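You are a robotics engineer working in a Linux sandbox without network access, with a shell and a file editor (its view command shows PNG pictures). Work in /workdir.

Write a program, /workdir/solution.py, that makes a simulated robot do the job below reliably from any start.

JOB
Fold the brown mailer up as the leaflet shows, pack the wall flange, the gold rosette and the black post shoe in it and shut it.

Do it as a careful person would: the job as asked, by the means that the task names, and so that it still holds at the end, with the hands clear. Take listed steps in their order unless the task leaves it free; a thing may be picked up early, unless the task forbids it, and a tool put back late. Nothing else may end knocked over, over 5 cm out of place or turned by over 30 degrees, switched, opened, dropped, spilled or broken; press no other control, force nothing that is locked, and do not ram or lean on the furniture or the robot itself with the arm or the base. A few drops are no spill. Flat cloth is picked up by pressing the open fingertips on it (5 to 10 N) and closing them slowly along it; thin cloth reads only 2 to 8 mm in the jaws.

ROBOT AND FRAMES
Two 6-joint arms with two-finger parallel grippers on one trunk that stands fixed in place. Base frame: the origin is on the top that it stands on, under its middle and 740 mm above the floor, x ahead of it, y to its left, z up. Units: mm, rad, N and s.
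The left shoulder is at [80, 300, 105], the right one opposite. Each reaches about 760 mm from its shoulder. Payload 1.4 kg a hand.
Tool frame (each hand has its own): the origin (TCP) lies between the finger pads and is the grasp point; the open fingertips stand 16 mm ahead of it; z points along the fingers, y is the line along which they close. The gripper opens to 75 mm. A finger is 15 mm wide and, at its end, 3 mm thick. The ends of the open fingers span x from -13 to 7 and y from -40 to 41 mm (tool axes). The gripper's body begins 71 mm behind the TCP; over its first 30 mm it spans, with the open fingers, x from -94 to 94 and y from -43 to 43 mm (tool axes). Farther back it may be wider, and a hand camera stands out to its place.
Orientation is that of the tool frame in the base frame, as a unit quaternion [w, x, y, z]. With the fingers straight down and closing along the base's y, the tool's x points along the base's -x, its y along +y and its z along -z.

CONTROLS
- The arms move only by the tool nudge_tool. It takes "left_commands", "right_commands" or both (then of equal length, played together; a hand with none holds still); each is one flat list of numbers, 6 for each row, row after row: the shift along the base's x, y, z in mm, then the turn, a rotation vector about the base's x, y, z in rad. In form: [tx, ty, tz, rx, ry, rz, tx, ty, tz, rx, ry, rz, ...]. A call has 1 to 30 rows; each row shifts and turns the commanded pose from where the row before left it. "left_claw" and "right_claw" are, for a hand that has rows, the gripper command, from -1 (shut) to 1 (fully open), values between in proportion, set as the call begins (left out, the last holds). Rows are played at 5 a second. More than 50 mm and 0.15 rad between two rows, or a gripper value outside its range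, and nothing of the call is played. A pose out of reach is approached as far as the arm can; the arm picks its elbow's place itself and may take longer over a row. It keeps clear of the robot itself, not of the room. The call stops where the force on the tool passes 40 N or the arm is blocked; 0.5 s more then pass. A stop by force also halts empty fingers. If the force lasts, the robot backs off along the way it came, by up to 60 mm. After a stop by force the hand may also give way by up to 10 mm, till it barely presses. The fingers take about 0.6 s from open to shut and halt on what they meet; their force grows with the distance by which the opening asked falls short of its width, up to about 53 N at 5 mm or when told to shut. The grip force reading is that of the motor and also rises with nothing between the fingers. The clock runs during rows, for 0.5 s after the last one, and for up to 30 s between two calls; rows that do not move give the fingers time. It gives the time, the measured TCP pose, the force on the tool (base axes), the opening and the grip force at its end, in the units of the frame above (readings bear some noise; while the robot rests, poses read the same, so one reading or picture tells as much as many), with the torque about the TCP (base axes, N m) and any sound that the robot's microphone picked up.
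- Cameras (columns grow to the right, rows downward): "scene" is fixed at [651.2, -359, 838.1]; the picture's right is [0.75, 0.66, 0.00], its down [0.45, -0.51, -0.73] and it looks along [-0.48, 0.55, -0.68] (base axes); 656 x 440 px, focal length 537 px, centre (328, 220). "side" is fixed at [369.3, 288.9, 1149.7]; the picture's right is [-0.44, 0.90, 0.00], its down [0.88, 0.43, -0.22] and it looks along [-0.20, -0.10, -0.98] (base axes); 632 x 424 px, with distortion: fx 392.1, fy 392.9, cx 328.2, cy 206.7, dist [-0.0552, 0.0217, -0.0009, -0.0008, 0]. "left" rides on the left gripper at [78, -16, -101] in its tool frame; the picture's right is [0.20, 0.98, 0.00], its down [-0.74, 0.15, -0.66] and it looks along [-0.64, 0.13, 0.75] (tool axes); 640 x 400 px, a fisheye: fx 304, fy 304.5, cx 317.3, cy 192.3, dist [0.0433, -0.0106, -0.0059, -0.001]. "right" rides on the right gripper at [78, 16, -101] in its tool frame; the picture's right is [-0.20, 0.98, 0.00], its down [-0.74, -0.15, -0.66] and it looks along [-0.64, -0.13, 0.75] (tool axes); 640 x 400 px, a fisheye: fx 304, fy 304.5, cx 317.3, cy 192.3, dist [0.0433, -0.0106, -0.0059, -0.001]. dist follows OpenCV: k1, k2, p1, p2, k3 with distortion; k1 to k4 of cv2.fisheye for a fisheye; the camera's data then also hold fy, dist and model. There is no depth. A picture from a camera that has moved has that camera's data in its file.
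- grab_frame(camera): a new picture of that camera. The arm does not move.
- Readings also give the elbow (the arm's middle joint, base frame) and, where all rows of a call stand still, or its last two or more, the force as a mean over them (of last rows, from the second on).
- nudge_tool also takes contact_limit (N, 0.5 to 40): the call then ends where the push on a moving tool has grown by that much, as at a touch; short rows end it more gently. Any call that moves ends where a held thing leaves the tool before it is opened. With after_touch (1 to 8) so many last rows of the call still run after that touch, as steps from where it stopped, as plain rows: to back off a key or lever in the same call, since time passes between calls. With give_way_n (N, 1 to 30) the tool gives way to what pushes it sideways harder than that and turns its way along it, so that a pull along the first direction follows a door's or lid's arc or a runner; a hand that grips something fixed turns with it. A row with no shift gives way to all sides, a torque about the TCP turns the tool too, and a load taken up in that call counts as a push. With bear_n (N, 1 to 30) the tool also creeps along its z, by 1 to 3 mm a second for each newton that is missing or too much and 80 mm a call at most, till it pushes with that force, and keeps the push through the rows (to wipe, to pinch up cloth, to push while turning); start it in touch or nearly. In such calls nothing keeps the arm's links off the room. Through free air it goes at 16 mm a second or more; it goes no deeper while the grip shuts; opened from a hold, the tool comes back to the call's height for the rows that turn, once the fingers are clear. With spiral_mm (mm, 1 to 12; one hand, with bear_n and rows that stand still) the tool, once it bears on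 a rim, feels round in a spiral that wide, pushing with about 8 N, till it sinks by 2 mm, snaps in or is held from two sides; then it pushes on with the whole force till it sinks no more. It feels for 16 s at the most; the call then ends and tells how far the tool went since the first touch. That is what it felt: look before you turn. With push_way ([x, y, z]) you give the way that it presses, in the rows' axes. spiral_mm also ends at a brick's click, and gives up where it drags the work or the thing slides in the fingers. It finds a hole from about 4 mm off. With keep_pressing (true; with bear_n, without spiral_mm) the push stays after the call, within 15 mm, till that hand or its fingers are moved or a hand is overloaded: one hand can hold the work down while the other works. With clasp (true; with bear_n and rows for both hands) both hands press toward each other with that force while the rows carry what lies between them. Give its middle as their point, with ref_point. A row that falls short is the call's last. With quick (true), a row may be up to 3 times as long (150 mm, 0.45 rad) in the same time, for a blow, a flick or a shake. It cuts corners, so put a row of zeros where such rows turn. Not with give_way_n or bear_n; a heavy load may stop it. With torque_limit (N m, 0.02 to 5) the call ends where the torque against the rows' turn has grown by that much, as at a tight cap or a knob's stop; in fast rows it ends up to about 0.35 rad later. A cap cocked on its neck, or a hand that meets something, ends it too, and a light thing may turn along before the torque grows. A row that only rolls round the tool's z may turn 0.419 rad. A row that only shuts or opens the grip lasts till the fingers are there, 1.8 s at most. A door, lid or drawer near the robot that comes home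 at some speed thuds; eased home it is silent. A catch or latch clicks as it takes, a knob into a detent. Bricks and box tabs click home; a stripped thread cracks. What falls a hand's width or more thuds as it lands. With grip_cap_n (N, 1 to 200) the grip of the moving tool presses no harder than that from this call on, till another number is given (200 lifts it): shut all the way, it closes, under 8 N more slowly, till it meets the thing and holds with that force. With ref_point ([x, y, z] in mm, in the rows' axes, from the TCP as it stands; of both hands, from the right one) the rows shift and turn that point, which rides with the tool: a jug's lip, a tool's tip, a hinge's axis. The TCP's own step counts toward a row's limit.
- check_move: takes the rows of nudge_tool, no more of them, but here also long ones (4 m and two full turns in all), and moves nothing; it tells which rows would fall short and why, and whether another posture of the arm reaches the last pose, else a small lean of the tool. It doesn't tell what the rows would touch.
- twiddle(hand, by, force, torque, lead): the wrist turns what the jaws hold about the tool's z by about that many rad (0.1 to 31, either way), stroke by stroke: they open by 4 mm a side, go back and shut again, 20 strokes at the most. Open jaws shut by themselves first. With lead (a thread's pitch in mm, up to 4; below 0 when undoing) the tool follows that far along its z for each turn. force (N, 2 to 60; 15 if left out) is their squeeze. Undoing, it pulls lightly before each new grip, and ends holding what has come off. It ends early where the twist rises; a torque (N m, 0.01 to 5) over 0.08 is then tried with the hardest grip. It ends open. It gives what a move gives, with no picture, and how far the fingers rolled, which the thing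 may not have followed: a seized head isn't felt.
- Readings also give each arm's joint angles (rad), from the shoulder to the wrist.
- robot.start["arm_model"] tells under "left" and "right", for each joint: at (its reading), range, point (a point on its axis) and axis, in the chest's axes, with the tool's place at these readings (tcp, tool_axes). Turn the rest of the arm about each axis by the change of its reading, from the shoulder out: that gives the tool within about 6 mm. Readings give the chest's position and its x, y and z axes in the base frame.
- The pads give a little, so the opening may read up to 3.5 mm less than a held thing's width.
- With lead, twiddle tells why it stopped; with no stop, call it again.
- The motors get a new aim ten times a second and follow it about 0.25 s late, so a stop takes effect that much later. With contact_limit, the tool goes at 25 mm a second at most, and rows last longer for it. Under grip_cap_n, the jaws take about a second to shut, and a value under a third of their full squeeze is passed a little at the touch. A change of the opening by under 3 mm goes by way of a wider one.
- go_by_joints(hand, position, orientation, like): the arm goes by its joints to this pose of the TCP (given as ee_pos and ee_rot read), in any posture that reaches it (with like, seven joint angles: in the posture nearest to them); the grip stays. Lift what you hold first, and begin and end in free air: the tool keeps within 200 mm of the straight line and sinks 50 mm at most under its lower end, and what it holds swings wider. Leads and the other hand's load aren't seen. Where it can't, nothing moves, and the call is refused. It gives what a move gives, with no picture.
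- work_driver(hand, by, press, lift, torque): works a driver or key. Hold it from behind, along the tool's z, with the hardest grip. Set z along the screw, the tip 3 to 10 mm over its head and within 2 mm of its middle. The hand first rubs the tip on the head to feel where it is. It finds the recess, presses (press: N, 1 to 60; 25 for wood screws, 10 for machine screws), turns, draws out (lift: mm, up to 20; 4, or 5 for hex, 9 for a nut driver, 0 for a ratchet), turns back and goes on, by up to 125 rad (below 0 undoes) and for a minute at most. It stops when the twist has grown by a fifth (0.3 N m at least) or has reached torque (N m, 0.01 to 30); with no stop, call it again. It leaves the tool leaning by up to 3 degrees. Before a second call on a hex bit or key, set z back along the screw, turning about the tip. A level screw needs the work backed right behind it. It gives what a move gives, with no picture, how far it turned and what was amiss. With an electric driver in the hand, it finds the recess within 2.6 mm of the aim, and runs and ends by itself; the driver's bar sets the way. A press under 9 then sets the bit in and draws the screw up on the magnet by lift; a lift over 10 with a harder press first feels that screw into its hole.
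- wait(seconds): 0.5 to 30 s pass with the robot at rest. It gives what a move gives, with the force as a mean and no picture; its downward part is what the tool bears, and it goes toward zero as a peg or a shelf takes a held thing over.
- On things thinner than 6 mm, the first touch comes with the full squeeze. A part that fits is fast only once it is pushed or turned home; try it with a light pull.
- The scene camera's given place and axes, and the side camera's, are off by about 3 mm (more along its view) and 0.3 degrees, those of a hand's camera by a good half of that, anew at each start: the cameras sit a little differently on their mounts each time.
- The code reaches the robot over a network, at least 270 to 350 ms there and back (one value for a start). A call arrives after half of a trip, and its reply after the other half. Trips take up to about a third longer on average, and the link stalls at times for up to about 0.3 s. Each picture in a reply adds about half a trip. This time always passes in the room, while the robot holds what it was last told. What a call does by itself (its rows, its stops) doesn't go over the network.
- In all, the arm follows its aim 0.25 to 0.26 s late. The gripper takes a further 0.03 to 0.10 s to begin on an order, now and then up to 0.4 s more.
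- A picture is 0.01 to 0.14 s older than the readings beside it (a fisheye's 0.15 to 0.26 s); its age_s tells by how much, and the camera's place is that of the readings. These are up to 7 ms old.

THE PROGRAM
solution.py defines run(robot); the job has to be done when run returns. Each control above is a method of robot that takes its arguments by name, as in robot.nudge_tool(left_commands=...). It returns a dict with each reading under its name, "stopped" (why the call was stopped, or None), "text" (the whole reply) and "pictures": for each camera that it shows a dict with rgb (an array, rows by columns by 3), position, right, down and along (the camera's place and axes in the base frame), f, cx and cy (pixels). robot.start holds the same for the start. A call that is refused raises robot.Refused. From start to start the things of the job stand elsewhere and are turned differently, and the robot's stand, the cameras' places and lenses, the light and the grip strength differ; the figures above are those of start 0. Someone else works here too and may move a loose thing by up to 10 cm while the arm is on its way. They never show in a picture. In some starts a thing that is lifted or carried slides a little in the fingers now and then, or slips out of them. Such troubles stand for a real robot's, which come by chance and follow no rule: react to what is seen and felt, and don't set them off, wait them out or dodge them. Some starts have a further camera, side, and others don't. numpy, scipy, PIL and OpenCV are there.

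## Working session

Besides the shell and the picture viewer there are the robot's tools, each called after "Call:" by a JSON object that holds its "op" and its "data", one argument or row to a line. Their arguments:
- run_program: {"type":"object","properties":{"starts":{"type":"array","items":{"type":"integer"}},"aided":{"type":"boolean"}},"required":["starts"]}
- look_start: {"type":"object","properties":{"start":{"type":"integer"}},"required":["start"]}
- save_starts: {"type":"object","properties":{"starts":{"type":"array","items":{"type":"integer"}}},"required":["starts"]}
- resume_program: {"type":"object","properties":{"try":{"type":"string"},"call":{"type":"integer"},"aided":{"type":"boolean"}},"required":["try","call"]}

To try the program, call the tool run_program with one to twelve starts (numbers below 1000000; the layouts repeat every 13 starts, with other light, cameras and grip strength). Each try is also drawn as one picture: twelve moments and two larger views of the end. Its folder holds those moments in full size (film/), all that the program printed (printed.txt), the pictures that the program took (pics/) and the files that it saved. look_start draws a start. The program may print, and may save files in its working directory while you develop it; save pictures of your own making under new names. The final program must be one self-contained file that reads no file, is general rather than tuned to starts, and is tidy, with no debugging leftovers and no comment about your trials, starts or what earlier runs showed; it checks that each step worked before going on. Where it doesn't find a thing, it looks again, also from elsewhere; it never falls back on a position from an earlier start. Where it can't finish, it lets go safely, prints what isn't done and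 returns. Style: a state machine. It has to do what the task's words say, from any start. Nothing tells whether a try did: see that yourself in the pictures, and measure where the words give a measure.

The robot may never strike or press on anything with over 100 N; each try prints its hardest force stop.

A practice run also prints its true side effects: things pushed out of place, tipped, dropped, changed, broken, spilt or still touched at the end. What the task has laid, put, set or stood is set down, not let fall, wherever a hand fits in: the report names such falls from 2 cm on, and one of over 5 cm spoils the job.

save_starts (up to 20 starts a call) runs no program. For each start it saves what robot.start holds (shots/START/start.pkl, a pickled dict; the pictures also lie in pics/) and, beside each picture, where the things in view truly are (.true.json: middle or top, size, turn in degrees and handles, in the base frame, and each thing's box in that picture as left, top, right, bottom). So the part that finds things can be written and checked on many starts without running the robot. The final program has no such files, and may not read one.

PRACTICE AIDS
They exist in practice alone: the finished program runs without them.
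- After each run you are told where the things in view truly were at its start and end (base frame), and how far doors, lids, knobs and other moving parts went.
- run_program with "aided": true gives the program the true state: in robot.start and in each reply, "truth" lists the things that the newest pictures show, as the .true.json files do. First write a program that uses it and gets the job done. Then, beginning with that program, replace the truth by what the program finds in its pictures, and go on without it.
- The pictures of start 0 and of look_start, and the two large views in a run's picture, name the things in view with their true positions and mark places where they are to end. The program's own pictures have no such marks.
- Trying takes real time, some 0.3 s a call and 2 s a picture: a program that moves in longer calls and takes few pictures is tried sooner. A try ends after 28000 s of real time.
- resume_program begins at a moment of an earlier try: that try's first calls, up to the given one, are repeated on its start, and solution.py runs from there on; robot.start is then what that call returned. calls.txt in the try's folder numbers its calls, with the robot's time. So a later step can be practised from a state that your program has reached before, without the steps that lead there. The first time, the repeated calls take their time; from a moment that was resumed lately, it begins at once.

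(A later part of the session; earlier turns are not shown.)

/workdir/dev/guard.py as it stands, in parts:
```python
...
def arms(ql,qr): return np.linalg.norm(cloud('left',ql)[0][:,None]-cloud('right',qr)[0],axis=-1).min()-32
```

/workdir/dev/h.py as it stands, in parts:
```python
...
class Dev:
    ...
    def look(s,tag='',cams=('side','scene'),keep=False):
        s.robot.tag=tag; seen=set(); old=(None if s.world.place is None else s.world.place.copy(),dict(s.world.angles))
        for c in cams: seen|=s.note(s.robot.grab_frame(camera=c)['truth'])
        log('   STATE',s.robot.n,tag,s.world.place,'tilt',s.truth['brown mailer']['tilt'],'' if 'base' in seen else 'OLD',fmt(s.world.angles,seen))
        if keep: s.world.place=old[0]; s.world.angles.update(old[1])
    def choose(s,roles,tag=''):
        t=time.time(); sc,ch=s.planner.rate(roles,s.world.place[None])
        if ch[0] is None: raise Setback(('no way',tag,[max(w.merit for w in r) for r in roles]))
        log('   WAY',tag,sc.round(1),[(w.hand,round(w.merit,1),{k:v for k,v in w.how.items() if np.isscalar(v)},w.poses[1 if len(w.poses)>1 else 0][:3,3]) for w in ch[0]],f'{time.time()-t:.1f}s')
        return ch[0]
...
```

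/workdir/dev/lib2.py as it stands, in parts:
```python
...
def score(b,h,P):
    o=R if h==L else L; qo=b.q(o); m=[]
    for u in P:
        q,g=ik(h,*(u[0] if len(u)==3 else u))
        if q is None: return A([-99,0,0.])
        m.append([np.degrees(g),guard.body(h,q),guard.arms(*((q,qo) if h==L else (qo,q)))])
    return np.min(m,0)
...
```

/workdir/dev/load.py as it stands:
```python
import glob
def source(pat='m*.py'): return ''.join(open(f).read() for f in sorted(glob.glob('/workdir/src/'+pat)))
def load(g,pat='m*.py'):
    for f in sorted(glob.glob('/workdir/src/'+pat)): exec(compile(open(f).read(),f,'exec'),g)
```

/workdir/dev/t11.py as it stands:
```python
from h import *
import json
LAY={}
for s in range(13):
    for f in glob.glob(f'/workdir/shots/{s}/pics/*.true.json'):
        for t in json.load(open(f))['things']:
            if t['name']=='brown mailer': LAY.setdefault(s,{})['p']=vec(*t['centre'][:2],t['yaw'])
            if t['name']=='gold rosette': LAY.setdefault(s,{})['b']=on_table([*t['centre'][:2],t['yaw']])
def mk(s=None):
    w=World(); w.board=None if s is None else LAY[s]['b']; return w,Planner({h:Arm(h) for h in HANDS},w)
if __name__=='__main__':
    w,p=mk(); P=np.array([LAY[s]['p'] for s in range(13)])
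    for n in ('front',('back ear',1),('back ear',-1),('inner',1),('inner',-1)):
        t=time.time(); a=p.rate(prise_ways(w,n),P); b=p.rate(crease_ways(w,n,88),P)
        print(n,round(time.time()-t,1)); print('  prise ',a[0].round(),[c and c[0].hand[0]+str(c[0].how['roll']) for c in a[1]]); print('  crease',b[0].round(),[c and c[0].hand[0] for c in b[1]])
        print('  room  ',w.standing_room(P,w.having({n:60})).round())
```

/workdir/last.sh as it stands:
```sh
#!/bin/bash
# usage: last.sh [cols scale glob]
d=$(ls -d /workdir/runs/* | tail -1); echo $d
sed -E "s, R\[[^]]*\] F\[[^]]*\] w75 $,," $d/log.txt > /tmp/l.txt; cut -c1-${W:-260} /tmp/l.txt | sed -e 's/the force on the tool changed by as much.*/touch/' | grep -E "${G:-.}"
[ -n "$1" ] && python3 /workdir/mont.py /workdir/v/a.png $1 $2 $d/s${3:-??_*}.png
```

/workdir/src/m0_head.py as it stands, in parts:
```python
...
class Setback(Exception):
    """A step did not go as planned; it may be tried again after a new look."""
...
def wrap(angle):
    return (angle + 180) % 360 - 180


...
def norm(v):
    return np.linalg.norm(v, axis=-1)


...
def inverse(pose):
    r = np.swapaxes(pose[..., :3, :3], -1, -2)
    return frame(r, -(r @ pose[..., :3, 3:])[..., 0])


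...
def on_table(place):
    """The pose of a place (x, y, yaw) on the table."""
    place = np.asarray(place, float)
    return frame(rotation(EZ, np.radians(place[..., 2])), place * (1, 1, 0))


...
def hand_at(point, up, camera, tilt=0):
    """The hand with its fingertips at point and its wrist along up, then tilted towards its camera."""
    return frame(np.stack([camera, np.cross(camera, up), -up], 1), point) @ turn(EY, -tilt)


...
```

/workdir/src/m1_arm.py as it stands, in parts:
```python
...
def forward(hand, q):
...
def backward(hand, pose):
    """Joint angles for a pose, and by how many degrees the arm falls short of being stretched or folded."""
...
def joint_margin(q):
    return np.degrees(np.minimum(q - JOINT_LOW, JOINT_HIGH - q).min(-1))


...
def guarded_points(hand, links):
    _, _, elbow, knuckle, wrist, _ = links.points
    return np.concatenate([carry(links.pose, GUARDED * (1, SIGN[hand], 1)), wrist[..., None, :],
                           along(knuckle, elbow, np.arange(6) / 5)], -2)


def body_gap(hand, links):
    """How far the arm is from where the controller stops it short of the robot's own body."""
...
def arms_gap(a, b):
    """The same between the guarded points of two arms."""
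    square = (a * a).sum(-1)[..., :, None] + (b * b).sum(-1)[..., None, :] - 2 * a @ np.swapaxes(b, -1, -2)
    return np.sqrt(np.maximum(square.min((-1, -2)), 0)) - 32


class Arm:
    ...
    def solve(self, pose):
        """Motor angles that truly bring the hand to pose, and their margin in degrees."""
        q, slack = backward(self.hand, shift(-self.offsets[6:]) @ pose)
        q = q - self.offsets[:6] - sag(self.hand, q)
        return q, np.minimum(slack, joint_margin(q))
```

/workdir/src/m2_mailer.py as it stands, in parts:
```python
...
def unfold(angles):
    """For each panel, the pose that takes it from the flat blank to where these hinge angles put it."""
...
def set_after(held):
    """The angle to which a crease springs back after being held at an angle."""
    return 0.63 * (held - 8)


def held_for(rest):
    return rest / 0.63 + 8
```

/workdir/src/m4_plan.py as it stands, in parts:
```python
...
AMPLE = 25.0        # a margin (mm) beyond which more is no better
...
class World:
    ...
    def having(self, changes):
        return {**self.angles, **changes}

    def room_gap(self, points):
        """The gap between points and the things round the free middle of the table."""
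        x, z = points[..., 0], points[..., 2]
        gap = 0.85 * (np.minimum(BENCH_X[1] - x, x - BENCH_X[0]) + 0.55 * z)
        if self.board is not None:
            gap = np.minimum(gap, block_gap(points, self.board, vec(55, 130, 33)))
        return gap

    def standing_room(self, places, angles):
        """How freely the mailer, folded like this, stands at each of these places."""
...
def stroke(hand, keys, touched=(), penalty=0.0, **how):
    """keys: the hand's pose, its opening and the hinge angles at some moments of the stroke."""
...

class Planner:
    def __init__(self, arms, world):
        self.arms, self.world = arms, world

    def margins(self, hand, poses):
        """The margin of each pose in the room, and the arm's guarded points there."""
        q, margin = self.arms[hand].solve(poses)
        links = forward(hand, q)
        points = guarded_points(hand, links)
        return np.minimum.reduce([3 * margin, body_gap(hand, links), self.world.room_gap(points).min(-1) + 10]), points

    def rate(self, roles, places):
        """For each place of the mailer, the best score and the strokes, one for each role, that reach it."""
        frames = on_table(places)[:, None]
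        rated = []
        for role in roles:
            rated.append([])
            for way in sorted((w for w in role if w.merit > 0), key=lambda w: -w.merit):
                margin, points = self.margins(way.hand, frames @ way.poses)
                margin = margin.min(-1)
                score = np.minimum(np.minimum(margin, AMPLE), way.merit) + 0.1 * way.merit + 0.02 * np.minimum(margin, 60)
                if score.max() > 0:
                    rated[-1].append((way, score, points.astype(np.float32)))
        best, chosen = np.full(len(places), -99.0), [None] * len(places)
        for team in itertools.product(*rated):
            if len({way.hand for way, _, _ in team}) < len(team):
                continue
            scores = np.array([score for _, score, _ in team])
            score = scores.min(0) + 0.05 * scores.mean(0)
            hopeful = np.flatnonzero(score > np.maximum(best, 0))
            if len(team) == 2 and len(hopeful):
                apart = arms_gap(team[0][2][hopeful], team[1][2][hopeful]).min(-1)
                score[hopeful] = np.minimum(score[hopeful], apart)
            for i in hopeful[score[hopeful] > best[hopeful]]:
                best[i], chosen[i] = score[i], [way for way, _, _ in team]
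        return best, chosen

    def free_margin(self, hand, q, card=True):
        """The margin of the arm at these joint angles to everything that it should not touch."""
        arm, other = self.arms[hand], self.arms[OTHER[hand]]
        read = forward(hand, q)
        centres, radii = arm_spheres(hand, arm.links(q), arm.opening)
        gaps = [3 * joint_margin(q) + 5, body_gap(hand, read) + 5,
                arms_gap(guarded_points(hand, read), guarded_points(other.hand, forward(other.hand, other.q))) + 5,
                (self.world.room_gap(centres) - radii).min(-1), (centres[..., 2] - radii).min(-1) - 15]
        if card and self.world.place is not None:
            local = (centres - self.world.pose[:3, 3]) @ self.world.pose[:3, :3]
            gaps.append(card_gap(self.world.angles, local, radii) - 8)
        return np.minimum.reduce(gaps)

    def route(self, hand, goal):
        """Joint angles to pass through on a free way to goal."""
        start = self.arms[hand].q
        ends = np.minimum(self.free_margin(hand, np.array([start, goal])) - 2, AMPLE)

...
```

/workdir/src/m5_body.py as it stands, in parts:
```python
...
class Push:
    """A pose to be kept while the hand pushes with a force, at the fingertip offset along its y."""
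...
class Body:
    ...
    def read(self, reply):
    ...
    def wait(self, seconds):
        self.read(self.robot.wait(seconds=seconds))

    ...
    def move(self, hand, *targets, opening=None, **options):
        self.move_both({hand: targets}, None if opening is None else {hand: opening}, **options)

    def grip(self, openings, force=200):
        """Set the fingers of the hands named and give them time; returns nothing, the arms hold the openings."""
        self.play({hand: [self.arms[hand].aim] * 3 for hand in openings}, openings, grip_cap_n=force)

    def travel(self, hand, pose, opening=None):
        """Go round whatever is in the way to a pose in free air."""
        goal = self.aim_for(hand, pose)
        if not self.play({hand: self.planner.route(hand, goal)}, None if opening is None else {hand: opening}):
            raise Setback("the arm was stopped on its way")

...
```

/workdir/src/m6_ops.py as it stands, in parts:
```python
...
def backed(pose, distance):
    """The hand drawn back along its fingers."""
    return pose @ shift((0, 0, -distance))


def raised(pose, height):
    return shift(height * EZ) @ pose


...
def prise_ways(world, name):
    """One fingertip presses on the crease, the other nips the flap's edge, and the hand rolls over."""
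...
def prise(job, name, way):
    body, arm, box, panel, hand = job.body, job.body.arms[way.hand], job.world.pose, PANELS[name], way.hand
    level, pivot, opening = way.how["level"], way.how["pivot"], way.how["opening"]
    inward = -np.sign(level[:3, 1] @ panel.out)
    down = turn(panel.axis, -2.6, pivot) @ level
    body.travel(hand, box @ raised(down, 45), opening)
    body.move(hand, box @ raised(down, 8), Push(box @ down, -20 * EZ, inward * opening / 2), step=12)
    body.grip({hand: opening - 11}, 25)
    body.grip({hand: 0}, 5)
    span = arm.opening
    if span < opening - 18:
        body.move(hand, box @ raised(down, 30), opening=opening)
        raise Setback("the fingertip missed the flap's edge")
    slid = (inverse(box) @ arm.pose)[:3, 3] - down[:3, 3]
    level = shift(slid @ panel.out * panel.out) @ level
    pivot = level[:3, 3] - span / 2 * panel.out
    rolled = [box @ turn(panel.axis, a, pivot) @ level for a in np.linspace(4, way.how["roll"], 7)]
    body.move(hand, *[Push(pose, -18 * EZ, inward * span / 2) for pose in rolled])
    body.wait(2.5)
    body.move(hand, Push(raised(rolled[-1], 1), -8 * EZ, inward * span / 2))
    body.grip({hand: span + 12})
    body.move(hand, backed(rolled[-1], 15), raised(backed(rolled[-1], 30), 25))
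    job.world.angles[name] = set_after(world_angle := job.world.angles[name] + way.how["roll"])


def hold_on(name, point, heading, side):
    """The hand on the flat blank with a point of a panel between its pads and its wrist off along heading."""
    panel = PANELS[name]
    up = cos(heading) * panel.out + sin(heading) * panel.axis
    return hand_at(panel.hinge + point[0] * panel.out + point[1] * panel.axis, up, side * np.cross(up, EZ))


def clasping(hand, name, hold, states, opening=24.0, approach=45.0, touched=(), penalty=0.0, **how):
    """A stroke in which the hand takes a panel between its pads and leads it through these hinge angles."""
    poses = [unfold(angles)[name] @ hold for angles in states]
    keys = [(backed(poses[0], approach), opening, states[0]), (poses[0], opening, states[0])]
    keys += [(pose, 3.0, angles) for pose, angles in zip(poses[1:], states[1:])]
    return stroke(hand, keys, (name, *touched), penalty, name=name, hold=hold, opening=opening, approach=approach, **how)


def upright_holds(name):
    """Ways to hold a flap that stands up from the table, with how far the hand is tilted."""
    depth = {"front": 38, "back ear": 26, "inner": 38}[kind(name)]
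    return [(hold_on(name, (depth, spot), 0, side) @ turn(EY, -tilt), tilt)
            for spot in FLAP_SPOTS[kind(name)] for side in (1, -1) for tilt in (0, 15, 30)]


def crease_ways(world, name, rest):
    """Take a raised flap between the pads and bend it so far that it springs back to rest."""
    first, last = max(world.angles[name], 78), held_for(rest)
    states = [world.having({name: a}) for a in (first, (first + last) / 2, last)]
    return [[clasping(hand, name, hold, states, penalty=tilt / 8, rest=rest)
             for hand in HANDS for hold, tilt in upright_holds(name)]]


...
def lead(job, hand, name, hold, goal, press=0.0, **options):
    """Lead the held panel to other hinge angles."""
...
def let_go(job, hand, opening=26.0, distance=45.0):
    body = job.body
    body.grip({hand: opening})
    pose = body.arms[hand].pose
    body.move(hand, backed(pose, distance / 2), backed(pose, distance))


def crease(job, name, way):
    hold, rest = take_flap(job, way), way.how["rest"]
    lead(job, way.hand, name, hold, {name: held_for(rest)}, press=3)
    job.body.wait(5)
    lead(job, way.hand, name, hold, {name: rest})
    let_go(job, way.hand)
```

```bash
cd /workdir; cat dev/lib1.py dev/cam.py; sed -n 1,110p dev/lib2.py | grep -n -A22 "def fitarm"; cat mont.py; cat solution.py | head -50
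```

```text
from lib0 import *
from cam import *
from scipy.ndimage import map_coordinates
KQ=np.array([80,80,80,10,10,10.])
half=[(0,-117),(7,-120),(10,-127),(95,-127),(95,-125.5),(123,-123.5),(147,-108.5),(147,-63),(143,-59.5),(98,-57),(169,-57.5),(169,-53),(176,-53),(245,-48),(245,-41),(248.5,-41),(248.5,-19),(245,-19),(245,19),(248.5,19),(248.5,41),(245,41),(245,48),(176,53),(169,53),(169,57.5),(98,57),(143,59.5),(147,63),(147,108.5),(123,123.5),(95,125.5),(87,130.5),(97,132),(108,136.5),(120,144),(127,150),(140,165),(149,177.5),(149,208),(87,229.5),(87,237),(82.5,237),(82.5,281),(77,295),(62.5,301),(0,301)]
poly=np.array(half+[(-x,y) for x,y in half[::-1]],float)
pts=[];nr=[]
for a,b in zip(poly,np.roll(poly,-1,0)):
    L=np.linalg.norm(b-a)
    if L<8: continue
    d=(b-a)/L
    for t in np.arange(3,L-2,4):
        q=a+d*t
        if 50<abs(q[1])<60 and 95<abs(q[0])<150: continue
        pts.append([*q,3]); nr.append([d[1],-d[0],0])
pts=np.array(pts); nr=np.array(nr)
def fitflat(p,O,B):
    g=cv2.GaussianBlur(p['rgb'].astype(np.float32),(0,0),0.8); g=np.log(g[...,0]+g[...,1]+10)
    dark=cv2.dilate(((p['rgb'][...,0].astype(int)-p['rgb'][...,2]<18)).astype(np.uint8),np.ones((5,5)))
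    R=camR(p)@B; c=B.T@(p['position']-O)
    for rng in (25,25,16,10,6,4,3,2,2):
        f=lambda x,X: lens(p,(X-c-x[:3])@(R@Ro.from_rotvec(x[3:]/200).as_matrix().T).T)
        z=np.zeros(6); uv=f(z,pts); t=f(z,pts+np.cross([0,0,1],nr))-uv; n=np.stack([t[:,1],-t[:,0]],1); n/=np.linalg.norm(n,axis=1)[:,None]+1e-9
        n*=np.sign(((f(z,pts+nr)-uv)*n).sum(1))[:,None]
        s=np.arange(-rng,rng+.1,.25); S=uv[:,None]+s[None,:,None]*n[:,None]
        G=lambda S:map_coordinates(g,[S[...,1],S[...,0]],order=1,mode='nearest')
        e=G(S-n[:,None])-G(S+n[:,None]); D=map_coordinates(dark,[S[...,1],S[...,0]],order=0,mode='constant',cval=1); e[D>0]=0
        k=e.argmax(1); r=s[k]; ok=(e.max(1)>0.12)&(k>0)&(k<len(s)-1)
        J=np.stack([((f(np.eye(6)[i]*.1,pts)-uv)*n).sum(1)*10 for i in range(6)],1)[ok]; r=r[ok]; x=np.zeros(6)
        for it in range(15):
            w=1/(1+((r-J@x)/max(.6,rng/5))**2)**2 if it else np.ones(len(r))
            x=np.linalg.solve(J.T@(J*w[:,None])+np.eye(6)*(.02*rng**2 if rng>8 else .01),J.T@(w*r))
        c=c+x[:3]; R=R@Ro.from_rotvec(x[3:]/200).as_matrix().T
    return c,R,ok.sum(),np.median(abs(r))
def loaded(h,pose,F,tip=(0,0,0),M=(0,0,0)):
    q,m=ik(h,*pose); J=jac(h,q,tip)
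    return fk(h,q+(J[:3].T@np.asarray(F,float)/1000+J[3:].T@np.asarray(M,float))/KQ)
class Bot(Bot):
    def __init__(s,robot):
        super().__init__(robot); s.fix={h:(np.zeros(3),np.eye(3)) for h in SIGN}
    def calib(s,h):
        """tool-frame correction: true = read * fix"""
        s.last=s.r.wait(seconds=0.5); p=s.shot(h,'cal'); c,R,n,res=fitflat(p,s.O,s.B)
        D=(s.B@R.T)@camR(p); pr,Rr=s.pose(h)
        pt=s.W(c)+D@(pr-p['position']); Rt=D@Rr
        s.fix[h]=(Rr.T@(pt-pr),Rr.T@Rt)
        log('   CAL',h,n,round(res,2),pt-pr,np.degrees(rv(D)))
    def true(s,h):
        p,R=s.pose(h); d,E=s.fix[h]; return p+R@d,R@E
    def aim(s,h,pose,F=None,tip=(0,0,0)):
        d,E=s.fix[h]; R=pose[1]@E.T; g=(pose[0]-R@d,R)
        return g if F is None else loaded(h,g,F,tip)
    def tipat(s,h,tip):
        p,R=s.true(h); return s.B.T@(p+R@np.array(tip,float)-s.O)
import numpy as np, cv2
def camR(p): return np.array([p['right'],p['down'],p['along']],float)
def lens(p,c):
    """camera-frame points -> pixels"""
    c=np.asarray(c,float); x,y,z=c[...,0],c[...,1],c[...,2]
    fy=p.get('fy',p['f']); d=p.get('dist')
    if p.get('model')=='fisheye':
        r=np.hypot(x,y)+1e-9; t=np.arctan2(r,z); t2=t*t
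        k=t*(1+t2*(d[0]+t2*(d[1]+t2*(d[2]+t2*d[3]))))/r
        k=np.where(t>1.35,1e3,k)
        u,v=x*k,y*k
    else:
        z=np.where(z<1,1e-3,z); u,v=x/z,y/z
        if d is not None:
            r2=np.minimum(u*u+v*v,2.0); k=1+r2*(d[0]+r2*(d[1]+r2*d[4]))
            u,v=u*k+2*d[2]*u*v+d[3]*(r2+2*u*u),v*k+d[2]*(r2+2*v*v)+2*d[3]*u*v
    return np.stack([p['f']*u+p['cx'],fy*v+p['cy']],-1)
def project(p,X): return lens(p,(np.asarray(X,float)-p['position'])@camR(p).T)
def ray(p,uv):
    uv=np.asarray(uv,float); fy=p.get('fy',p['f']); d=p.get('dist')
    a=np.stack([(uv[...,0]-p['cx'])/p['f'],(uv[...,1]-p['cy'])/fy],-1)
    if p.get('model')=='fisheye':
        r=np.linalg.norm(a,axis=-1)+1e-12; t=r.copy()
        for _ in range(12):
            t2=t*t; t=r/(1+t2*(d[0]+t2*(d[1]+t2*(d[2]+t2*d[3]))))
        c=np.concatenate([a*(np.sin(t)/r)[...,None],np.cos(t)[...,None]],-1)
    else:
        c=np.concatenate([a,np.ones_like(a[...,:1])],-1)
        if d is not None:
            for _ in range(8):
                e=lens(p,c*1000)-uv; c[...,0]-=e[...,0]/p['f']; c[...,1]-=e[...,1]/fy
        c/=np.linalg.norm(c,axis=-1,keepdims=True)
    return c@camR(p)
def onplane(p,uv,z):
    r=ray(p,uv); return p['position']+r*((z-p['position'][2])/r[...,2:3])
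def ortho(p,o,ex,ey,xs,ys):
    X=np.asarray(o,float)+xs[None,:,None]*np.asarray(ex,float)+ys[:,None,None]*np.asarray(ey,float)
    uv=project(p,X).astype(np.float32)
    return cv2.remap(p['rgb'],uv[...,0],uv[...,1],cv2.INTER_CUBIC)
21:def fitarm(h,d):
22-    sig=np.r_[np.radians([.5,.5,.5,3,3,3]),8,8,3]
23-    def res(x):
24-        r=[]
25-        for q,pt,Rt in d:
26-            p,T=tfk(h,q,x*sig); r+=[*(p-pt),*(rv(T@Rt.T)*150)]
27-        return np.r_[r,x]
28-    return least_squares(res,np.zeros(9),loss='soft_l1').x*sig
29-def loadcal(start):
30-    D=pickle.load(open(sorted(glob.glob(f'/workdir/runs/*_start{start}/cal.pkl'))[-1],'rb'))
31-    return {h:fitarm(h,[(ik(h,u[2],u[3])[0],u[4],u[5]) for u in D if u[0]==h and u[6]>120 and u[7]<.5]) for h in SIGN}
32-class Bot(Bot):
33-    def __init__(s,robot):
34-        super().__init__(robot); s.start=int(os.getcwd().split('start')[-1].split('_')[0]); s.cal=loadcal(s.start)
35-        s.goal={h:s.true(h) for h in SIGN}; s.load={h:np.zeros(6) for h in SIGN}; s.trim={h:np.zeros(6) for h in SIGN}; s.off={h:np.zeros(6) for h in SIGN}
36-    def q(s,h): return ik(h,*s.pose(h))[0]
37-    def true(s,h): return tfk(h,s.q(h),s.cal[h])
38-    def w(s,h): return s.last[h+'_gripper_width']
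39-    def order(s,h,pose,F=None,tip=(0,0,16)):
40-        q=tik(h,pose,s.cal[h])+s.trim[h]
41-        if F is not None: q=q+jac(h,q,tip)[:3].T@np.asarray(F,float)/1000/KQ
42-        return q
43-    def run(s,paths,claw=None,**k):
import sys,cv2,numpy as np
def mont(files,out,cols=3,scale=1.0):
    ims=[cv2.imread(f) for f in files]
    ims=[i for i in ims if i is not None]
    h=max(i.shape[0] for i in ims); w=max(i.shape[1] for i in ims)
    rows=(len(ims)+cols-1)//cols
    M=np.zeros((rows*h,cols*w,3),np.uint8)
    for k,i in enumerate(ims):
        M[(k//cols)*h:(k//cols)*h+i.shape[0],(k%cols)*w:(k%cols)*w+i.shape[1]]=i
    if scale!=1: M=cv2.resize(M,None,fx=scale,fy=scale,interpolation=cv2.INTER_AREA if scale<1 else cv2.INTER_CUBIC)
    cv2.imwrite(out,M)
if __name__=='__main__':
    mont(sys.argv[4:],sys.argv[1],int(sys.argv[2]),float(sys.argv[3]))
import sys; sys.path.insert(0,'/workdir/dev')
from lib2 import *
def hold(b,h,p,F=20,yaws=(0,90,180,270)):
    o=best(b,h,[[b.tp([*p,60],tool(y),TIP),b.tp([*p,3],tool(y),TIP)] for y in yaws])
    b.to(h,o[0],claw=0.2); b.to(h,o[1],lin=True); b.to(h,o[1],F=[0,0,-F]); log('   hold',b.tipat(h,TIP))
def test(b,h,hinge,out,Ln,N,lean,name):
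    e=A([*out,0.]); z=A([0,0,1.]); H=A([*hinge,1.5]); opts=[]
    for s in (1,-1):
        yaw=np.degrees(np.arctan2(e[1],e[0]))-90*s; ax=np.cross(z,e)
        T=rot(ax*np.radians(lean))@tool(yaw); tip=A([-3,37.5*s,16])
        def g(x,zz,fe=0,fz=0): return b.tp(H+e*x+z*zz,T,tip),b.B@(e*fe+z*fz),tip
        P=[g(Ln+7,20),g(Ln+7,2),g(Ln+7,-1.5,0,-5),g(Ln-1,-1.5,-2,-5),g(Ln-1,-1.5,-N,-5)]
        for a in np.radians([0,3,6,12,20]):
            c,n=np.cos(a),np.sin(a); k=N; P.append(g(Ln*c+1.5*n-1,Ln*n-1.5*c,-k*c-n,-k*n+c))
        P.append(g(Ln+12,25)); opts.append(P)
    P=best(b,h,opts); tip=P[0][2]
    b.run({h:P[:1]},{h:1}); b.run({h:P[1:3]}); t0=b.tipat(h,tip); b.run({h:P[3:5]}); out=[t0,b.tipat(h,tip)]; an=[]
    for u in P[5:-1]:
        b.run({h:[u]}); b.look('',(h,)); out.append(b.tipat(h,tip)); an.append(b.ang[name])
        if out[-1][2]>6 and an[-1]<1: break
    b.run({h:P[-1:]}); b.look('',(h,)); log('RES',name,N,lean,[(round(float((u-H)@e),1),round(float(u[2]),1)) for u in out],an,b.ang[name])
    if b.ang[name]>1:
        for u in ([Ln-8,30],[Ln-8,0],[Ln-8,30]): b.run({h:[(b.tp(H+e*u[0]+z*u[1],b.B.T@P[0][0][1],tip),[0,0,-6*(u[1]==0)],tip)]})
        b.look('',(h,))
@guarded
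def run(b):
    b.frame()
    b.to(R,(A([300,-330,120.]),tool(0)))
    hold(b,R,(110,60))
    for N,lean in ((4,5),(8,5),(4,15),(4,30),(8,20)):
        test(b,L,(-176,0),(-1,0),69,N,lean,'Li')
    for N,lean in ((4,5),(8,5),(4,20)):
        test(b,L,(-95,85),(-1,0),52,N,lean,'LBe')
```

View /workdir/start0/pics/000_scene.png

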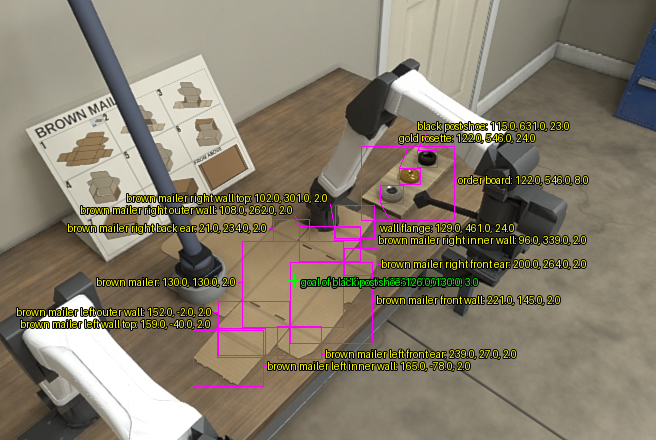

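```bash
cd /workdir; python3 - <<'E'
import re
s=open('src/m6_ops.py').read()
s=s.replace('set_after(world_angle := job.world.angles[name] + way.how["roll"])','set_after(job.world.angles[name] + way.how["roll"])')
open('src/m6_ops.py','w').write(s)
E
cat > solution.py <<'E'
import sys; sys.path.insert(0,'/workdir/dev')
from h import *
@guarded
def run(j):
    j.look('a')
    n=('back ear',-1)
    way=j.choose(prise_ways(j.world,n))[0]; prise(j,n,way); j.look('prised',(way.hand,'side'))
    way=j.choose(crease_ways(j.world,n,90))[0]; crease(j,n,way); j.look('creased',(way.hand,'side'))
E
```

```text
(no output)
```

Call:
{"op": "run_program", "data": {
  "starts": [12],
  "aided": true
}}

```text
start 12: the program ran to its end; ended at 61 s after 25 calls; force stops 0; side effects: none; picture: runs/028_start12/film.png
truly, at the start (base frame, mm): brown mailer middle [132.0, -75.0, 2.0], turned -97.0 degrees; wall flange middle [171.0, -455.0, 24.0], turned -122.0 degrees; brown mailer inside top [136.0, -76.0, 3.0], turned -97.0 degrees; gold rosette middle [243.0, -500.0, 24.0], turned -122.0 degrees; black post shoe middle [315.0, -545.0, 23.0], turned -122.0 degrees; order board middle [243.0, -500.0, 8.0], turned -122.0 degrees; brown mailer left lid wing middle [326.0, 16.0, 2.0], turned to 0.0 degrees (shut 90.0, open 0.0); brown mailer left inner wall middle [157.0, 134.0, 2.0], turned to 0.0 degrees (shut 90.0, open 0.0); brown mailer left back ear middle [236.0, 33.0, 2.0], turned to 0.0 degrees (shut 90.0, open 0.0); brown mailer left wall top middle [152.0, 96.0, 2.0], turned to 0.0 degrees (shut 90.0, open 0.0); brown mailer left outer wall middle [148.0, 58.0, 2.0], turned to -0.0 degrees (shut 90.0, open 0.0); brown mailer right inner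 wall middle [108.0, -285.0, 2.0], turned to 0.0 degrees (shut 90.0, open 0.0); brown mailer right wall top middle [112.0, -247.0, 2.0], turned to 0.0 degrees (shut 90.0, open 0.0); brown mailer lid middle [314.0, -97.0, 2.0], turned to -0.0 degrees (shut 90.0, open 0.0); brown mailer tuck flap middle [400.0, -107.0, 2.0], turned to -0.0 degrees (shut 90.0, open 0.0); leaflet middle [540.0, -106.0, 133.0], turned -89.0 degrees
truly, at the end (base frame, mm): brown mailer middle [134.0, -86.0, 2.0], turned -96.0 degrees; wall flange middle [171.0, -455.0, 24.0], turned -122.0 degrees; brown mailer inside top [138.0, -87.0, 3.0], turned -96.0 degrees; gold rosette middle [243.0, -500.0, 24.0], turned -122.0 degrees; black post shoe middle [315.0, -545.0, 23.0], turned -122.0 degrees; brown mailer left back ear middle [234.0, -1.0, 27.0], turned to 88.3 degrees (shut 90.0, open 0.0); brown mailer left outer wall middle [148.0, 47.0, 2.0], turned to 0.0 degrees (shut 90.0, open 0.0); brown mailer back wall middle [225.0, -96.0, 2.0], turned to -0.2 degrees (shut 90.0, open 0.0); brown mailer left wall top middle [153.0, 86.0, 2.0], turned to -0.0 degrees (shut 90.0, open 0.0); brown mailer left lid wing middle [327.0, 6.0, 2.0], turned to 0.2 degrees (shut 90.0, open 0.0); brown mailer left inner wall middle [157.0, 124.0, 2.0], turned to -0.0 degrees (shut 90.0, open 0.0); brown mailer lid middle [315.0, -107.0, 2.0], turned to 0.2 degrees (shut 90.0, open 0.0); brown mailer left front ear middle [57.0, 43.0, 2.0], turned to 0.0 degrees (shut 90.0, open 0.0); brown mailer front wall middle [42.0, -76.0, 2.0], turned to -0.0 degrees (shut 90.0, open 0.0); brown mailer right back ear middle [210.0, -216.0, 2.0], turned to 0.0 degrees (shut 90.0, open 0.0); brown mailer tuck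 flap middle [401.0, -116.0, 2.0], turned to -0.0 degrees (shut 90.0, open 0.0)
truly, parts that move: brown mailer left lid wing turns from 90 (shut) to 0 (open) degrees: 0 at the start, 0 to 0.2 on the way, 0.2 at the end; brown mailer left inner wall turns from 90 (shut) to 0 (open) degrees: 0 at the start, 0 to 0 on the way, -0 at the end; brown mailer left back ear turns from 90 (shut) to 0 (open) degrees: 0 at the start, 0 to 150.5 on the way, 88.3 at the end; brown mailer left wall top turns from 90 (shut) to 0 (open) degrees: 0 at the start, 0 to 0 on the way, -0 at the end; brown mailer left outer wall turns from 90 (shut) to 0 (open) degrees: -0 at the start, -0 to 0.2 on the way, 0 at the end; brown mailer right inner wall turns from 90 (shut) to 0 (open) degrees: 0 at the start, 0 to 0 on the way, 0 at the end; brown mailer right wall top turns from 90 (shut) to 0 (open) degrees: 0 at the start, 0 to 0 on the way, 0 at the end; brown mailer lid turns from 90 (shut) to 0 (open) degrees: -0 at the start, -0 to 0.2 on the way, 0.2 at the end
```

```bash
cd /workdir; ./last.sh 3 0.7 '0*'
```

```text
/workdir/runs/028_start12
   STATE 2 a [132. -75. -97.] tilt 0  
   WAY  [26.4] [('right', np.float64(21.9), {'opening': np.float64(63.0), 'roll': 50}, array([-121.,   86.,    3.]))] 0.1s
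3 R[229  32  68] F[2 2 1] w62.9 
4 R[231  34  19] F[-1 -2 17] w62.6 
5 R[230  33  19] F[ 0  0 18] w53.2 
6 R[230  33  19] F[ 0 -1 18] w52.9 
7 R[227   4  24] F[ 0  0 16] w32.6 
9 R[224  -2  16] F[0 0 3] w0.2 
10 R[230  15  38] F[2 3 7] w64.1 
11 R[223 -10  77] F[-1  1 -2] w64.8 
   STATE 13 prised [133. -78. -97.] tilt 0  LBe=15
   WAY  [10.3] [('right', np.float64(16.8), {'opening': 24.0, 'approach': 45.0, 'rest': 90}, array([-100.4,   86. ,   26.9]))] 0.0s
14 R[221  49  76] F[-1 -3 -1] w36.7 
15 R[228  43  30] F[0 0 0] w36.7 
16 R[229  43  33] F[1 2 3] w15.7 
17 R[224  16  57] F[-1  1  5] w4.9 
18 R[222   6  62] F[0 1 9] w2.0 
19 R[216 -54  30] F[-1  2  3] w1.6 
21 R[223  -5  64] F[-1 -3  0] w1.6 
22 R[222  -5  64] F[0 1 2] w25.7 
23 R[211  -4 105] F[ 0 -1 -1] w25.7 
   STATE 25 creased [134. -86. -96.] tilt 0  LBe=88
```

```bash
cd /workdir; python3 - <<'E'
s=open('src/m4_plan.py').read()
a=s.index('class Planner:'); b=s.index('    def free_margin')
new='''class Planner:
    def __init__(self, arms, world):
        self.arms, self.world = arms, world

    def margins(self, way, places):
        """The arm's least margin over a stroke at each place, and its guarded points where that is above zero."""
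        margin = np.full(len(places), -99.0)
        poses = on_table(places)[:, None] @ way.poses
        q, slack = backward(way.hand, poses)
        near = np.flatnonzero(np.minimum(slack, joint_margin(q)).min(-1) > -4)
        q, slack = self.arms[way.hand].solve(poses[near])
        links = forward(way.hand, q)
        points = guarded_points(way.hand, links)
        margin[near] = np.minimum.reduce([3 * slack, body_gap(way.hand, links),
                                          self.world.room_gap(points).min(-1) + 10]).min(-1)
        return margin, dict(zip(near, points.astype(np.float32)))

    def rate(self, roles, places):
        """For each place of the mailer, the best score and the strokes that reach it: a worker's, then a holder's."""
        scores, points, ways = [], [], []
        for role in roles:
            ways.append([way for way in role if way.merit > 0])
            rated = [self.margins(way, places) for way in ways[-1]]
            points.append([p for _, p in rated])
            scores.append(np.array([np.minimum(np.minimum(m, AMPLE), way.merit) + 0.1 * way.merit + 0.02 * np.minimum(m, 60)
                                    for way, (m, _) in zip(ways[-1], rated)]).reshape(-1, len(places)))
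        best, chosen = np.zeros(len(places)), [None] * len(places)
        if not all(ways):
            return best, chosen
        for i in np.flatnonzero(np.min([score.max(0) for score in scores], 0) > 0):
            ranks = [[k for k in np.argsort(-score[:, i]) if score[k, i] > 0] for score in scores]
            for k in ranks[0][:12]:
                own = scores[0][k, i]
                if own <= best[i]:
                    break
                if len(roles) == 1:
                    best[i], chosen[i] = own, [ways[0][k]]
                    continue
                helpers = [m for m in ranks[1] if ways[1][m].hand != ways[0][k].hand][:30]
                if helpers:
                    apart = arms_gap(points[0][k][i], np.array([points[1][m][i][-1:] for m in helpers])).min(-1)
                    team = np.minimum(np.minimum(own, scores[1][helpers, i]), apart) + 0.01 * np.minimum(apart, 80)
                    if team.max() > best[i]:
                        best[i], chosen[i] = team.max(), [ways[0][k], ways[1][helpers[team.argmax()]]]
        return best, chosen

'''
s=s[:a]+new+s[b:]
s+='''

class Floor:
    """The places to which the mailer can be slid by the given holds, and the effort of getting there."""
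    REGRIP = 14.0

    def __init__(self, planner, holds):
        world = planner.world
        spans = ((100, 270, 18), (-330, 330, 33), (0, 0, 0))
        axes = [now + step * np.arange(min(np.ceil((low - now) / step), 0), max((high - now) // step, 0) + 1)
                for now, (low, high, step) in zip(world.place[:2], spans)] + [world.place[2] + 12.0 * np.arange(30)]
        self.grid = np.stack(np.meshgrid(*axes, indexing="ij"), -1)
        self.start = tuple(int(np.abs(axis - now).argmin()) for axis, now in zip(axes, world.place))
        self.holds = [hold for hold in holds if hold.merit > 0]
        places = self.grid.reshape(-1, 3)
        self.room = world.standing_room(places, world.angles).reshape(self.grid.shape[:3])
        free = np.flatnonzero(self.room > min(4, self.room[self.start] - 1))
        margin = np.full((len(self.holds), len(places)), -99.0)
        for row, hold in zip(margin, self.holds):
            row[free] = np.minimum(planner.margins(hold, places[free])[0], hold.merit + 8)
        margin = margin.reshape(-1, *self.room.shape)
        self.toll = np.where(margin > 3, 0.4 * np.maximum(20 - margin, 0) + 0.3 * np.maximum(15 - self.room, 0), 1e6)
        self.moves = [(m, norm(vec(*m) * (0.5, 0.9, 1))) for m in itertools.product((-1, 0, 1), repeat=3) if any(m)]
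        self.cost = np.full(margin.shape, 1e6)
        self.effort = np.full(self.room.shape, 1e6)
        self.effort[self.start] = 0
        for _ in range(120):
            cost = np.minimum(self.cost, self.effort + self.REGRIP + 3 * self.toll)
            padded = np.pad(np.pad(cost, ((0, 0), (1, 1), (1, 1), (0, 0)), constant_values=1e6), ((0, 0),) * 3 + ((1, 1),), "wrap")
            for (i, j, k), length in self.moves:
                beside = padded[:, 1 + i:, 1 + j:, 1 + k:][:, :cost.shape[1], :cost.shape[2], :cost.shape[3]]
                cost = np.minimum(cost, beside + length + self.toll)
            if not self.holds or (cost >= self.cost).all():
                break
            self.cost, self.effort = cost, np.minimum(self.effort, cost.min(0))

    def legs(self, goal):
        """The holds, each with its list of places, that take the mailer to the grid's cell goal."""
        legs, cell = [], goal
        while cell != self.start:
            h = self.cost[(slice(None), *cell)].argmin()
            cost, path = self.cost[h], [cell]
            while cost[cell] < self.effort[cell] + self.REGRIP + 3 * self.toll[h][cell] - 1e-6:
                cells = [((cell[0] + i, cell[1] + j, (cell[2] + k) % cost.shape[2]), length) for (i, j, k), length in self.moves
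                         if 0 <= cell[0] + i < cost.shape[0] and 0 <= cell[1] + j < cost.shape[1]]
                cell = min(cells, key=lambda c: cost[c[0]] + c[1])[0]
                path.insert(0, cell)
            legs.insert(0, (self.holds[h], np.array([self.grid[c] for c in path])))
        return legs
'''
open('src/m4_plan.py','w').write(s)
E
cat >> src/m6_ops.py <<'E'


# ------------------------------------------------------------------------ holding and sliding

def is_locked(angles, s):
    return angles["outer", s] > 80 and angles["top", s] + angles["inner", s] > 170


def wall_holds(world, s, **how):
    """Ways to take a finished side wall, three layers thick, from above."""
    ways = []
    for hand, y, camera, tilt in itertools.product(HANDS, (-15, 10), (-EY, EY), (0, 20, 35, 50)):
        pose = hand_at(vec(s * 95, y, 44), EZ, camera, tilt * -camera[1])
        keys = [(backed(pose, 45), 36, world.angles), (pose, 36, world.angles)]
        touched = [(part, s) for part in ("outer", "top", "inner", "front ear", "back ear")]
        ways.append(stroke(hand, keys, touched, tilt / 20, opening=36.0, thickness=10.0, **how))
    return ways


def sliding_holds(world):
    """Ways to take hold of something that stands up from the mailer, to slide it by."""
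    angles, ways = world.angles, []
    for s in (1, -1):
        if is_locked(angles, s):
            ways += wall_holds(world, s)
    if ways:
        return ways
    for name in ["front"] + [("back ear", s) for s in (1, -1) if angles["back"] < 8]:
        if 70 < angles[name] < 105:
            ways += [clasping(hand, name, hold, [angles], penalty=tilt / 8, thickness=CARD)
                     for hand in HANDS for hold, tilt in upright_holds(name)]
    return ways


def take_hold(job, way):
    """Close the pads on an upright wall; returns the hand's pose in the mailer's axes."""
    body, world, hand = job.body, job.world, way.hand
    above, hold = world.pose @ way.poses[[0, -1]]
    body.travel(hand, above, way.how["opening"])
    body.move(hand, hold, step=20)
    body.grip({hand: 0}, 15)
    body.grip({hand: 0}, 40)
    if abs(body.arms[hand].opening + 1 - way.how["thickness"]) > 1.2 + way.how["thickness"] / 5:
        let_go(job, hand, way.how["opening"])
        raise Setback("the wall is not between the pads")
    pose = body.arms[hand].pose
    world.place[:2] += ((pose - hold)[:3, 3] @ hold[:3, 1]) * hold[:2, 1]
    return inverse(world.pose) @ pose


def slide(job, way, path):
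    """Slide the mailer through the places of a path."""
    hold = take_hold(job, way)
    path = path.copy()
    path[:, 2] = np.unwrap(path[:, 2], period=360)
    path[1:-1] = (path[:-2] + 2 * path[1:-1] + path[2:]) / 4
    job.body.move(way.hand, *[Push(on_table(place) @ hold, -0.5 * EZ) for place in path[1:]], step=18)
    job.world.place = (path[-1] + (0, 0, wrap(path[-1, 2]) - path[-1, 2]))
    let_go(job, way.hand, way.how["opening"])


def pressing_ways(world):
    """Ways to pin the blank to the table with the open fingertips."""
    spots = [("base", x, 15) for x in (-50, 50)] + [("back", x, 95) for x in (-45, 45)] + [("lid", 0, 180)]
    spots += [(("outer", s), s * 132, 0) for s in (1, -1)]
    ways = []
    for hand, (name, x, y), heading, tilt in itertools.product(HANDS, spots, range(0, 360, 45), (0, 25)):
        if abs(unfold(world.angles)[name][2, 2]) > cos(4):
            pose = hand_at(vec(x, y, CARD), EZ, vec(cos(heading), sin(heading), 0), tilt)
            keys = [(raised(pose, 60), 50, world.angles), (pose, 50, world.angles)]
            ways.append(stroke(hand, keys, (name, "base", "back", "lid"), tilt / 8))
    return ways


def press_down(job, way):
    above, pose = job.world.pose @ way.poses
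    job.body.travel(way.hand, above, 50)
    job.body.move(way.hand, raised(pose, 8), Push(pose, -18 * EZ), step=15)


def lift_off(job, way):
    pose = job.body.arms[way.hand].pose
    job.body.move(way.hand, pose, raised(pose, 15), raised(pose, 60), step=20)


# --------------------------------------------------------------------------- ears and back wall

def front_ear_ways(world, s, rest):
    """Take a front ear from above and swing it in, all the way or, where the wrist runs out, part of it."""
    name, ways = ("front ear", s), []
    first = world.angles[name]
    for hand, side, tilt, part in itertools.product(HANDS, (1, -1), (0, 15, 30), (False, True)):
        if not (part and first > 25):
            last = 95 if part else held_for(rest)
            hold = hold_on(name, (34, s * 10), s * (90 - tilt), side)
            states = [world.having({name: a}) for a in np.linspace(first, last, 5)]
            ways.append(clasping(hand, name, hold, states, penalty=8 * part, last=last, thickness=CARD))
    return [ways, pressing_ways(world)]


def clasp(job, way):
    """Close the pads on a panel as it stands; returns the hold in the panel's axes."""
    body, world, hand, name = job.body, job.world, way.hand, way.how["name"]
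    above, pose = world.pose @ way.poses[:2]
    body.travel(hand, above, way.how["opening"])
    body.move(hand, pose, step=20)
    body.grip({hand: 0}, 15)
    body.grip({hand: 0})
    if not 0.9 < body.arms[hand].opening < 4.5:
        let_go(job, hand)
        raise Setback("the flap is not between the pads")
    return way.how["hold"]


def fold_front_ear(job, way, holder):
    name, last = way.how["name"], way.how["last"]
    press_down(job, holder)
    hold = clasp(job, way)
    lead(job, way.hand, name, hold, {name: last})
    job.body.wait(5)
    lead(job, way.hand, name, hold, {name: set_after(last)})
    let_go(job, way.hand)
    lift_off(job, holder)


def back_wall_ways(world, sides, goals):
    """Take a folded back ear from above and swing the back wall up by it."""
    ways, first = [], world.angles["back"]
    for hand, s, side, last, lean in itertools.product(HANDS, sides, (1, -1), goals, (20, 35, 50, 65)):
        name = ("back ear", s)
        hold = hold_on(name, (32, -s * 12), s * (lean - last), side)
        states = [world.having({name: 90, "back": a}) for a in np.linspace(first, last, 3)]
        ways.append(clasping(hand, name, hold, states, penalty=(max(goals) - last) / 4, last=last, lean=lean))
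    return ways


def raise_back_wall(job, way):
    name, last = way.how["name"], way.how["last"]
    hold = clasp(job, way)
    job.world.angles[name] = 90
    lead(job, way.hand, name, hold, {"back": last}, press=4)
    job.body.wait(5)
    lead(job, way.hand, name, hold, {"back": set_after(last)}, press=2)
    let_go(job, way.hand)
E
python3 - <<'E'
import sys; sys.path.insert(0,'/workdir/dev')
import os; os.chdir('/workdir/dev')
from t11 import *
w,p=mk(12); w.place=vec(134,-86,-96); w.angles['back ear',-1]=88
t=time.time(); H=sliding_holds(w); F=Floor(p,H); print(len(H),time.time()-t,(F.effort<1e5).sum(),F.effort.size)
P=F.grid[F.effort<1e5]
for n,roles in (('fp',prise_ways(w,'front')),('fc',crease_ways(w,'front',87)),('be',prise_ways(w,('back ear',1))),('bc',crease_ways(w,('back ear',1),90)),('i+',prise_ways(w,('inner',1))),('i-',prise_ways(w,('inner',-1)))):
    t=time.time(); sc,ch=p.rate(roles,P); print(n,round(time.time()-t,1),(sc>15).sum(),P[sc.argmax()],sc.max(),p.rate(roles,w.place[None])[0])
w.angles['front']=87
for s in (1,-1):
    t=time.time(); roles=front_ear_ways(w,s,90); print(time.time()-t,[max(x.merit for x in r) for r in roles]); sc,ch=p.rate(roles,P); print(round(time.time()-t,1),(sc>15).sum(),P[sc.argmax()],sc.max())
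for s in (1,-1): w.angles['front ear',s]=90; w.angles['back ear',s]=90
t=time.time(); roles=[back_wall_ways(w,(1,-1),(55,70,85))]; print([(x.how['last'],x.how['lean'],round(x.merit)) for x in roles[0][:24]]); sc,ch=p.rate(roles,P); print(round(time.time()-t,1),(sc>15).sum(),P[sc.argmax()],sc.max())
E
```

```text
12 0.41628217697143555 1425 5400
fp 2.2 1228 [116. -86. 180.] 25.256667278898416 [8.7]
fc 0.5 300 [206.  46. 120.] 28.36734370717113 [9.6]
be 0.6 698 [116.  79. -84.] 25.25666727889841 [23.5]
bc 0.2 259 [ 134. -185.  -48.] 23.105079823711346 [0.]
i+ 0.5 555 [116. 112.   0.] 18.656667278898386 [0.]
i- 0.5 831 [116. -86. 180.] 18.656667278898386 [17.7]
0.8836331367492676 [np.float64(23.123503660895267), 25.0]
3.9 385 [ 188. -152.  -12.] 20.401576836845194
0.8761038780212402 [np.float64(23.088580598813753), 25.0]
3.9 655 [152. -20. 216.] 20.416888260841368
[(55, 20, 18), (55, 35, 12), (55, 50, 17), (55, 65, -3), (70, 20, 7), (70, 35, 21), (70, 50, 21), (70, 65, 5), (85, 20, -36), (85, 35, 11), (85, 50, 25), (85, 65, -3), (55, 20, 18), (55, 35, -8), (55, 50, -9), (55, 65, -23), (70, 20, 12), (70, 35, -7), (70, 50, -10), (70, 65, -17), (85, 20, -27), (85, 35, -8), (85, 50, -17), (85, 65, -13)]
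1.1 766 [ 188. -251.   12.] 23.897373538843677
```

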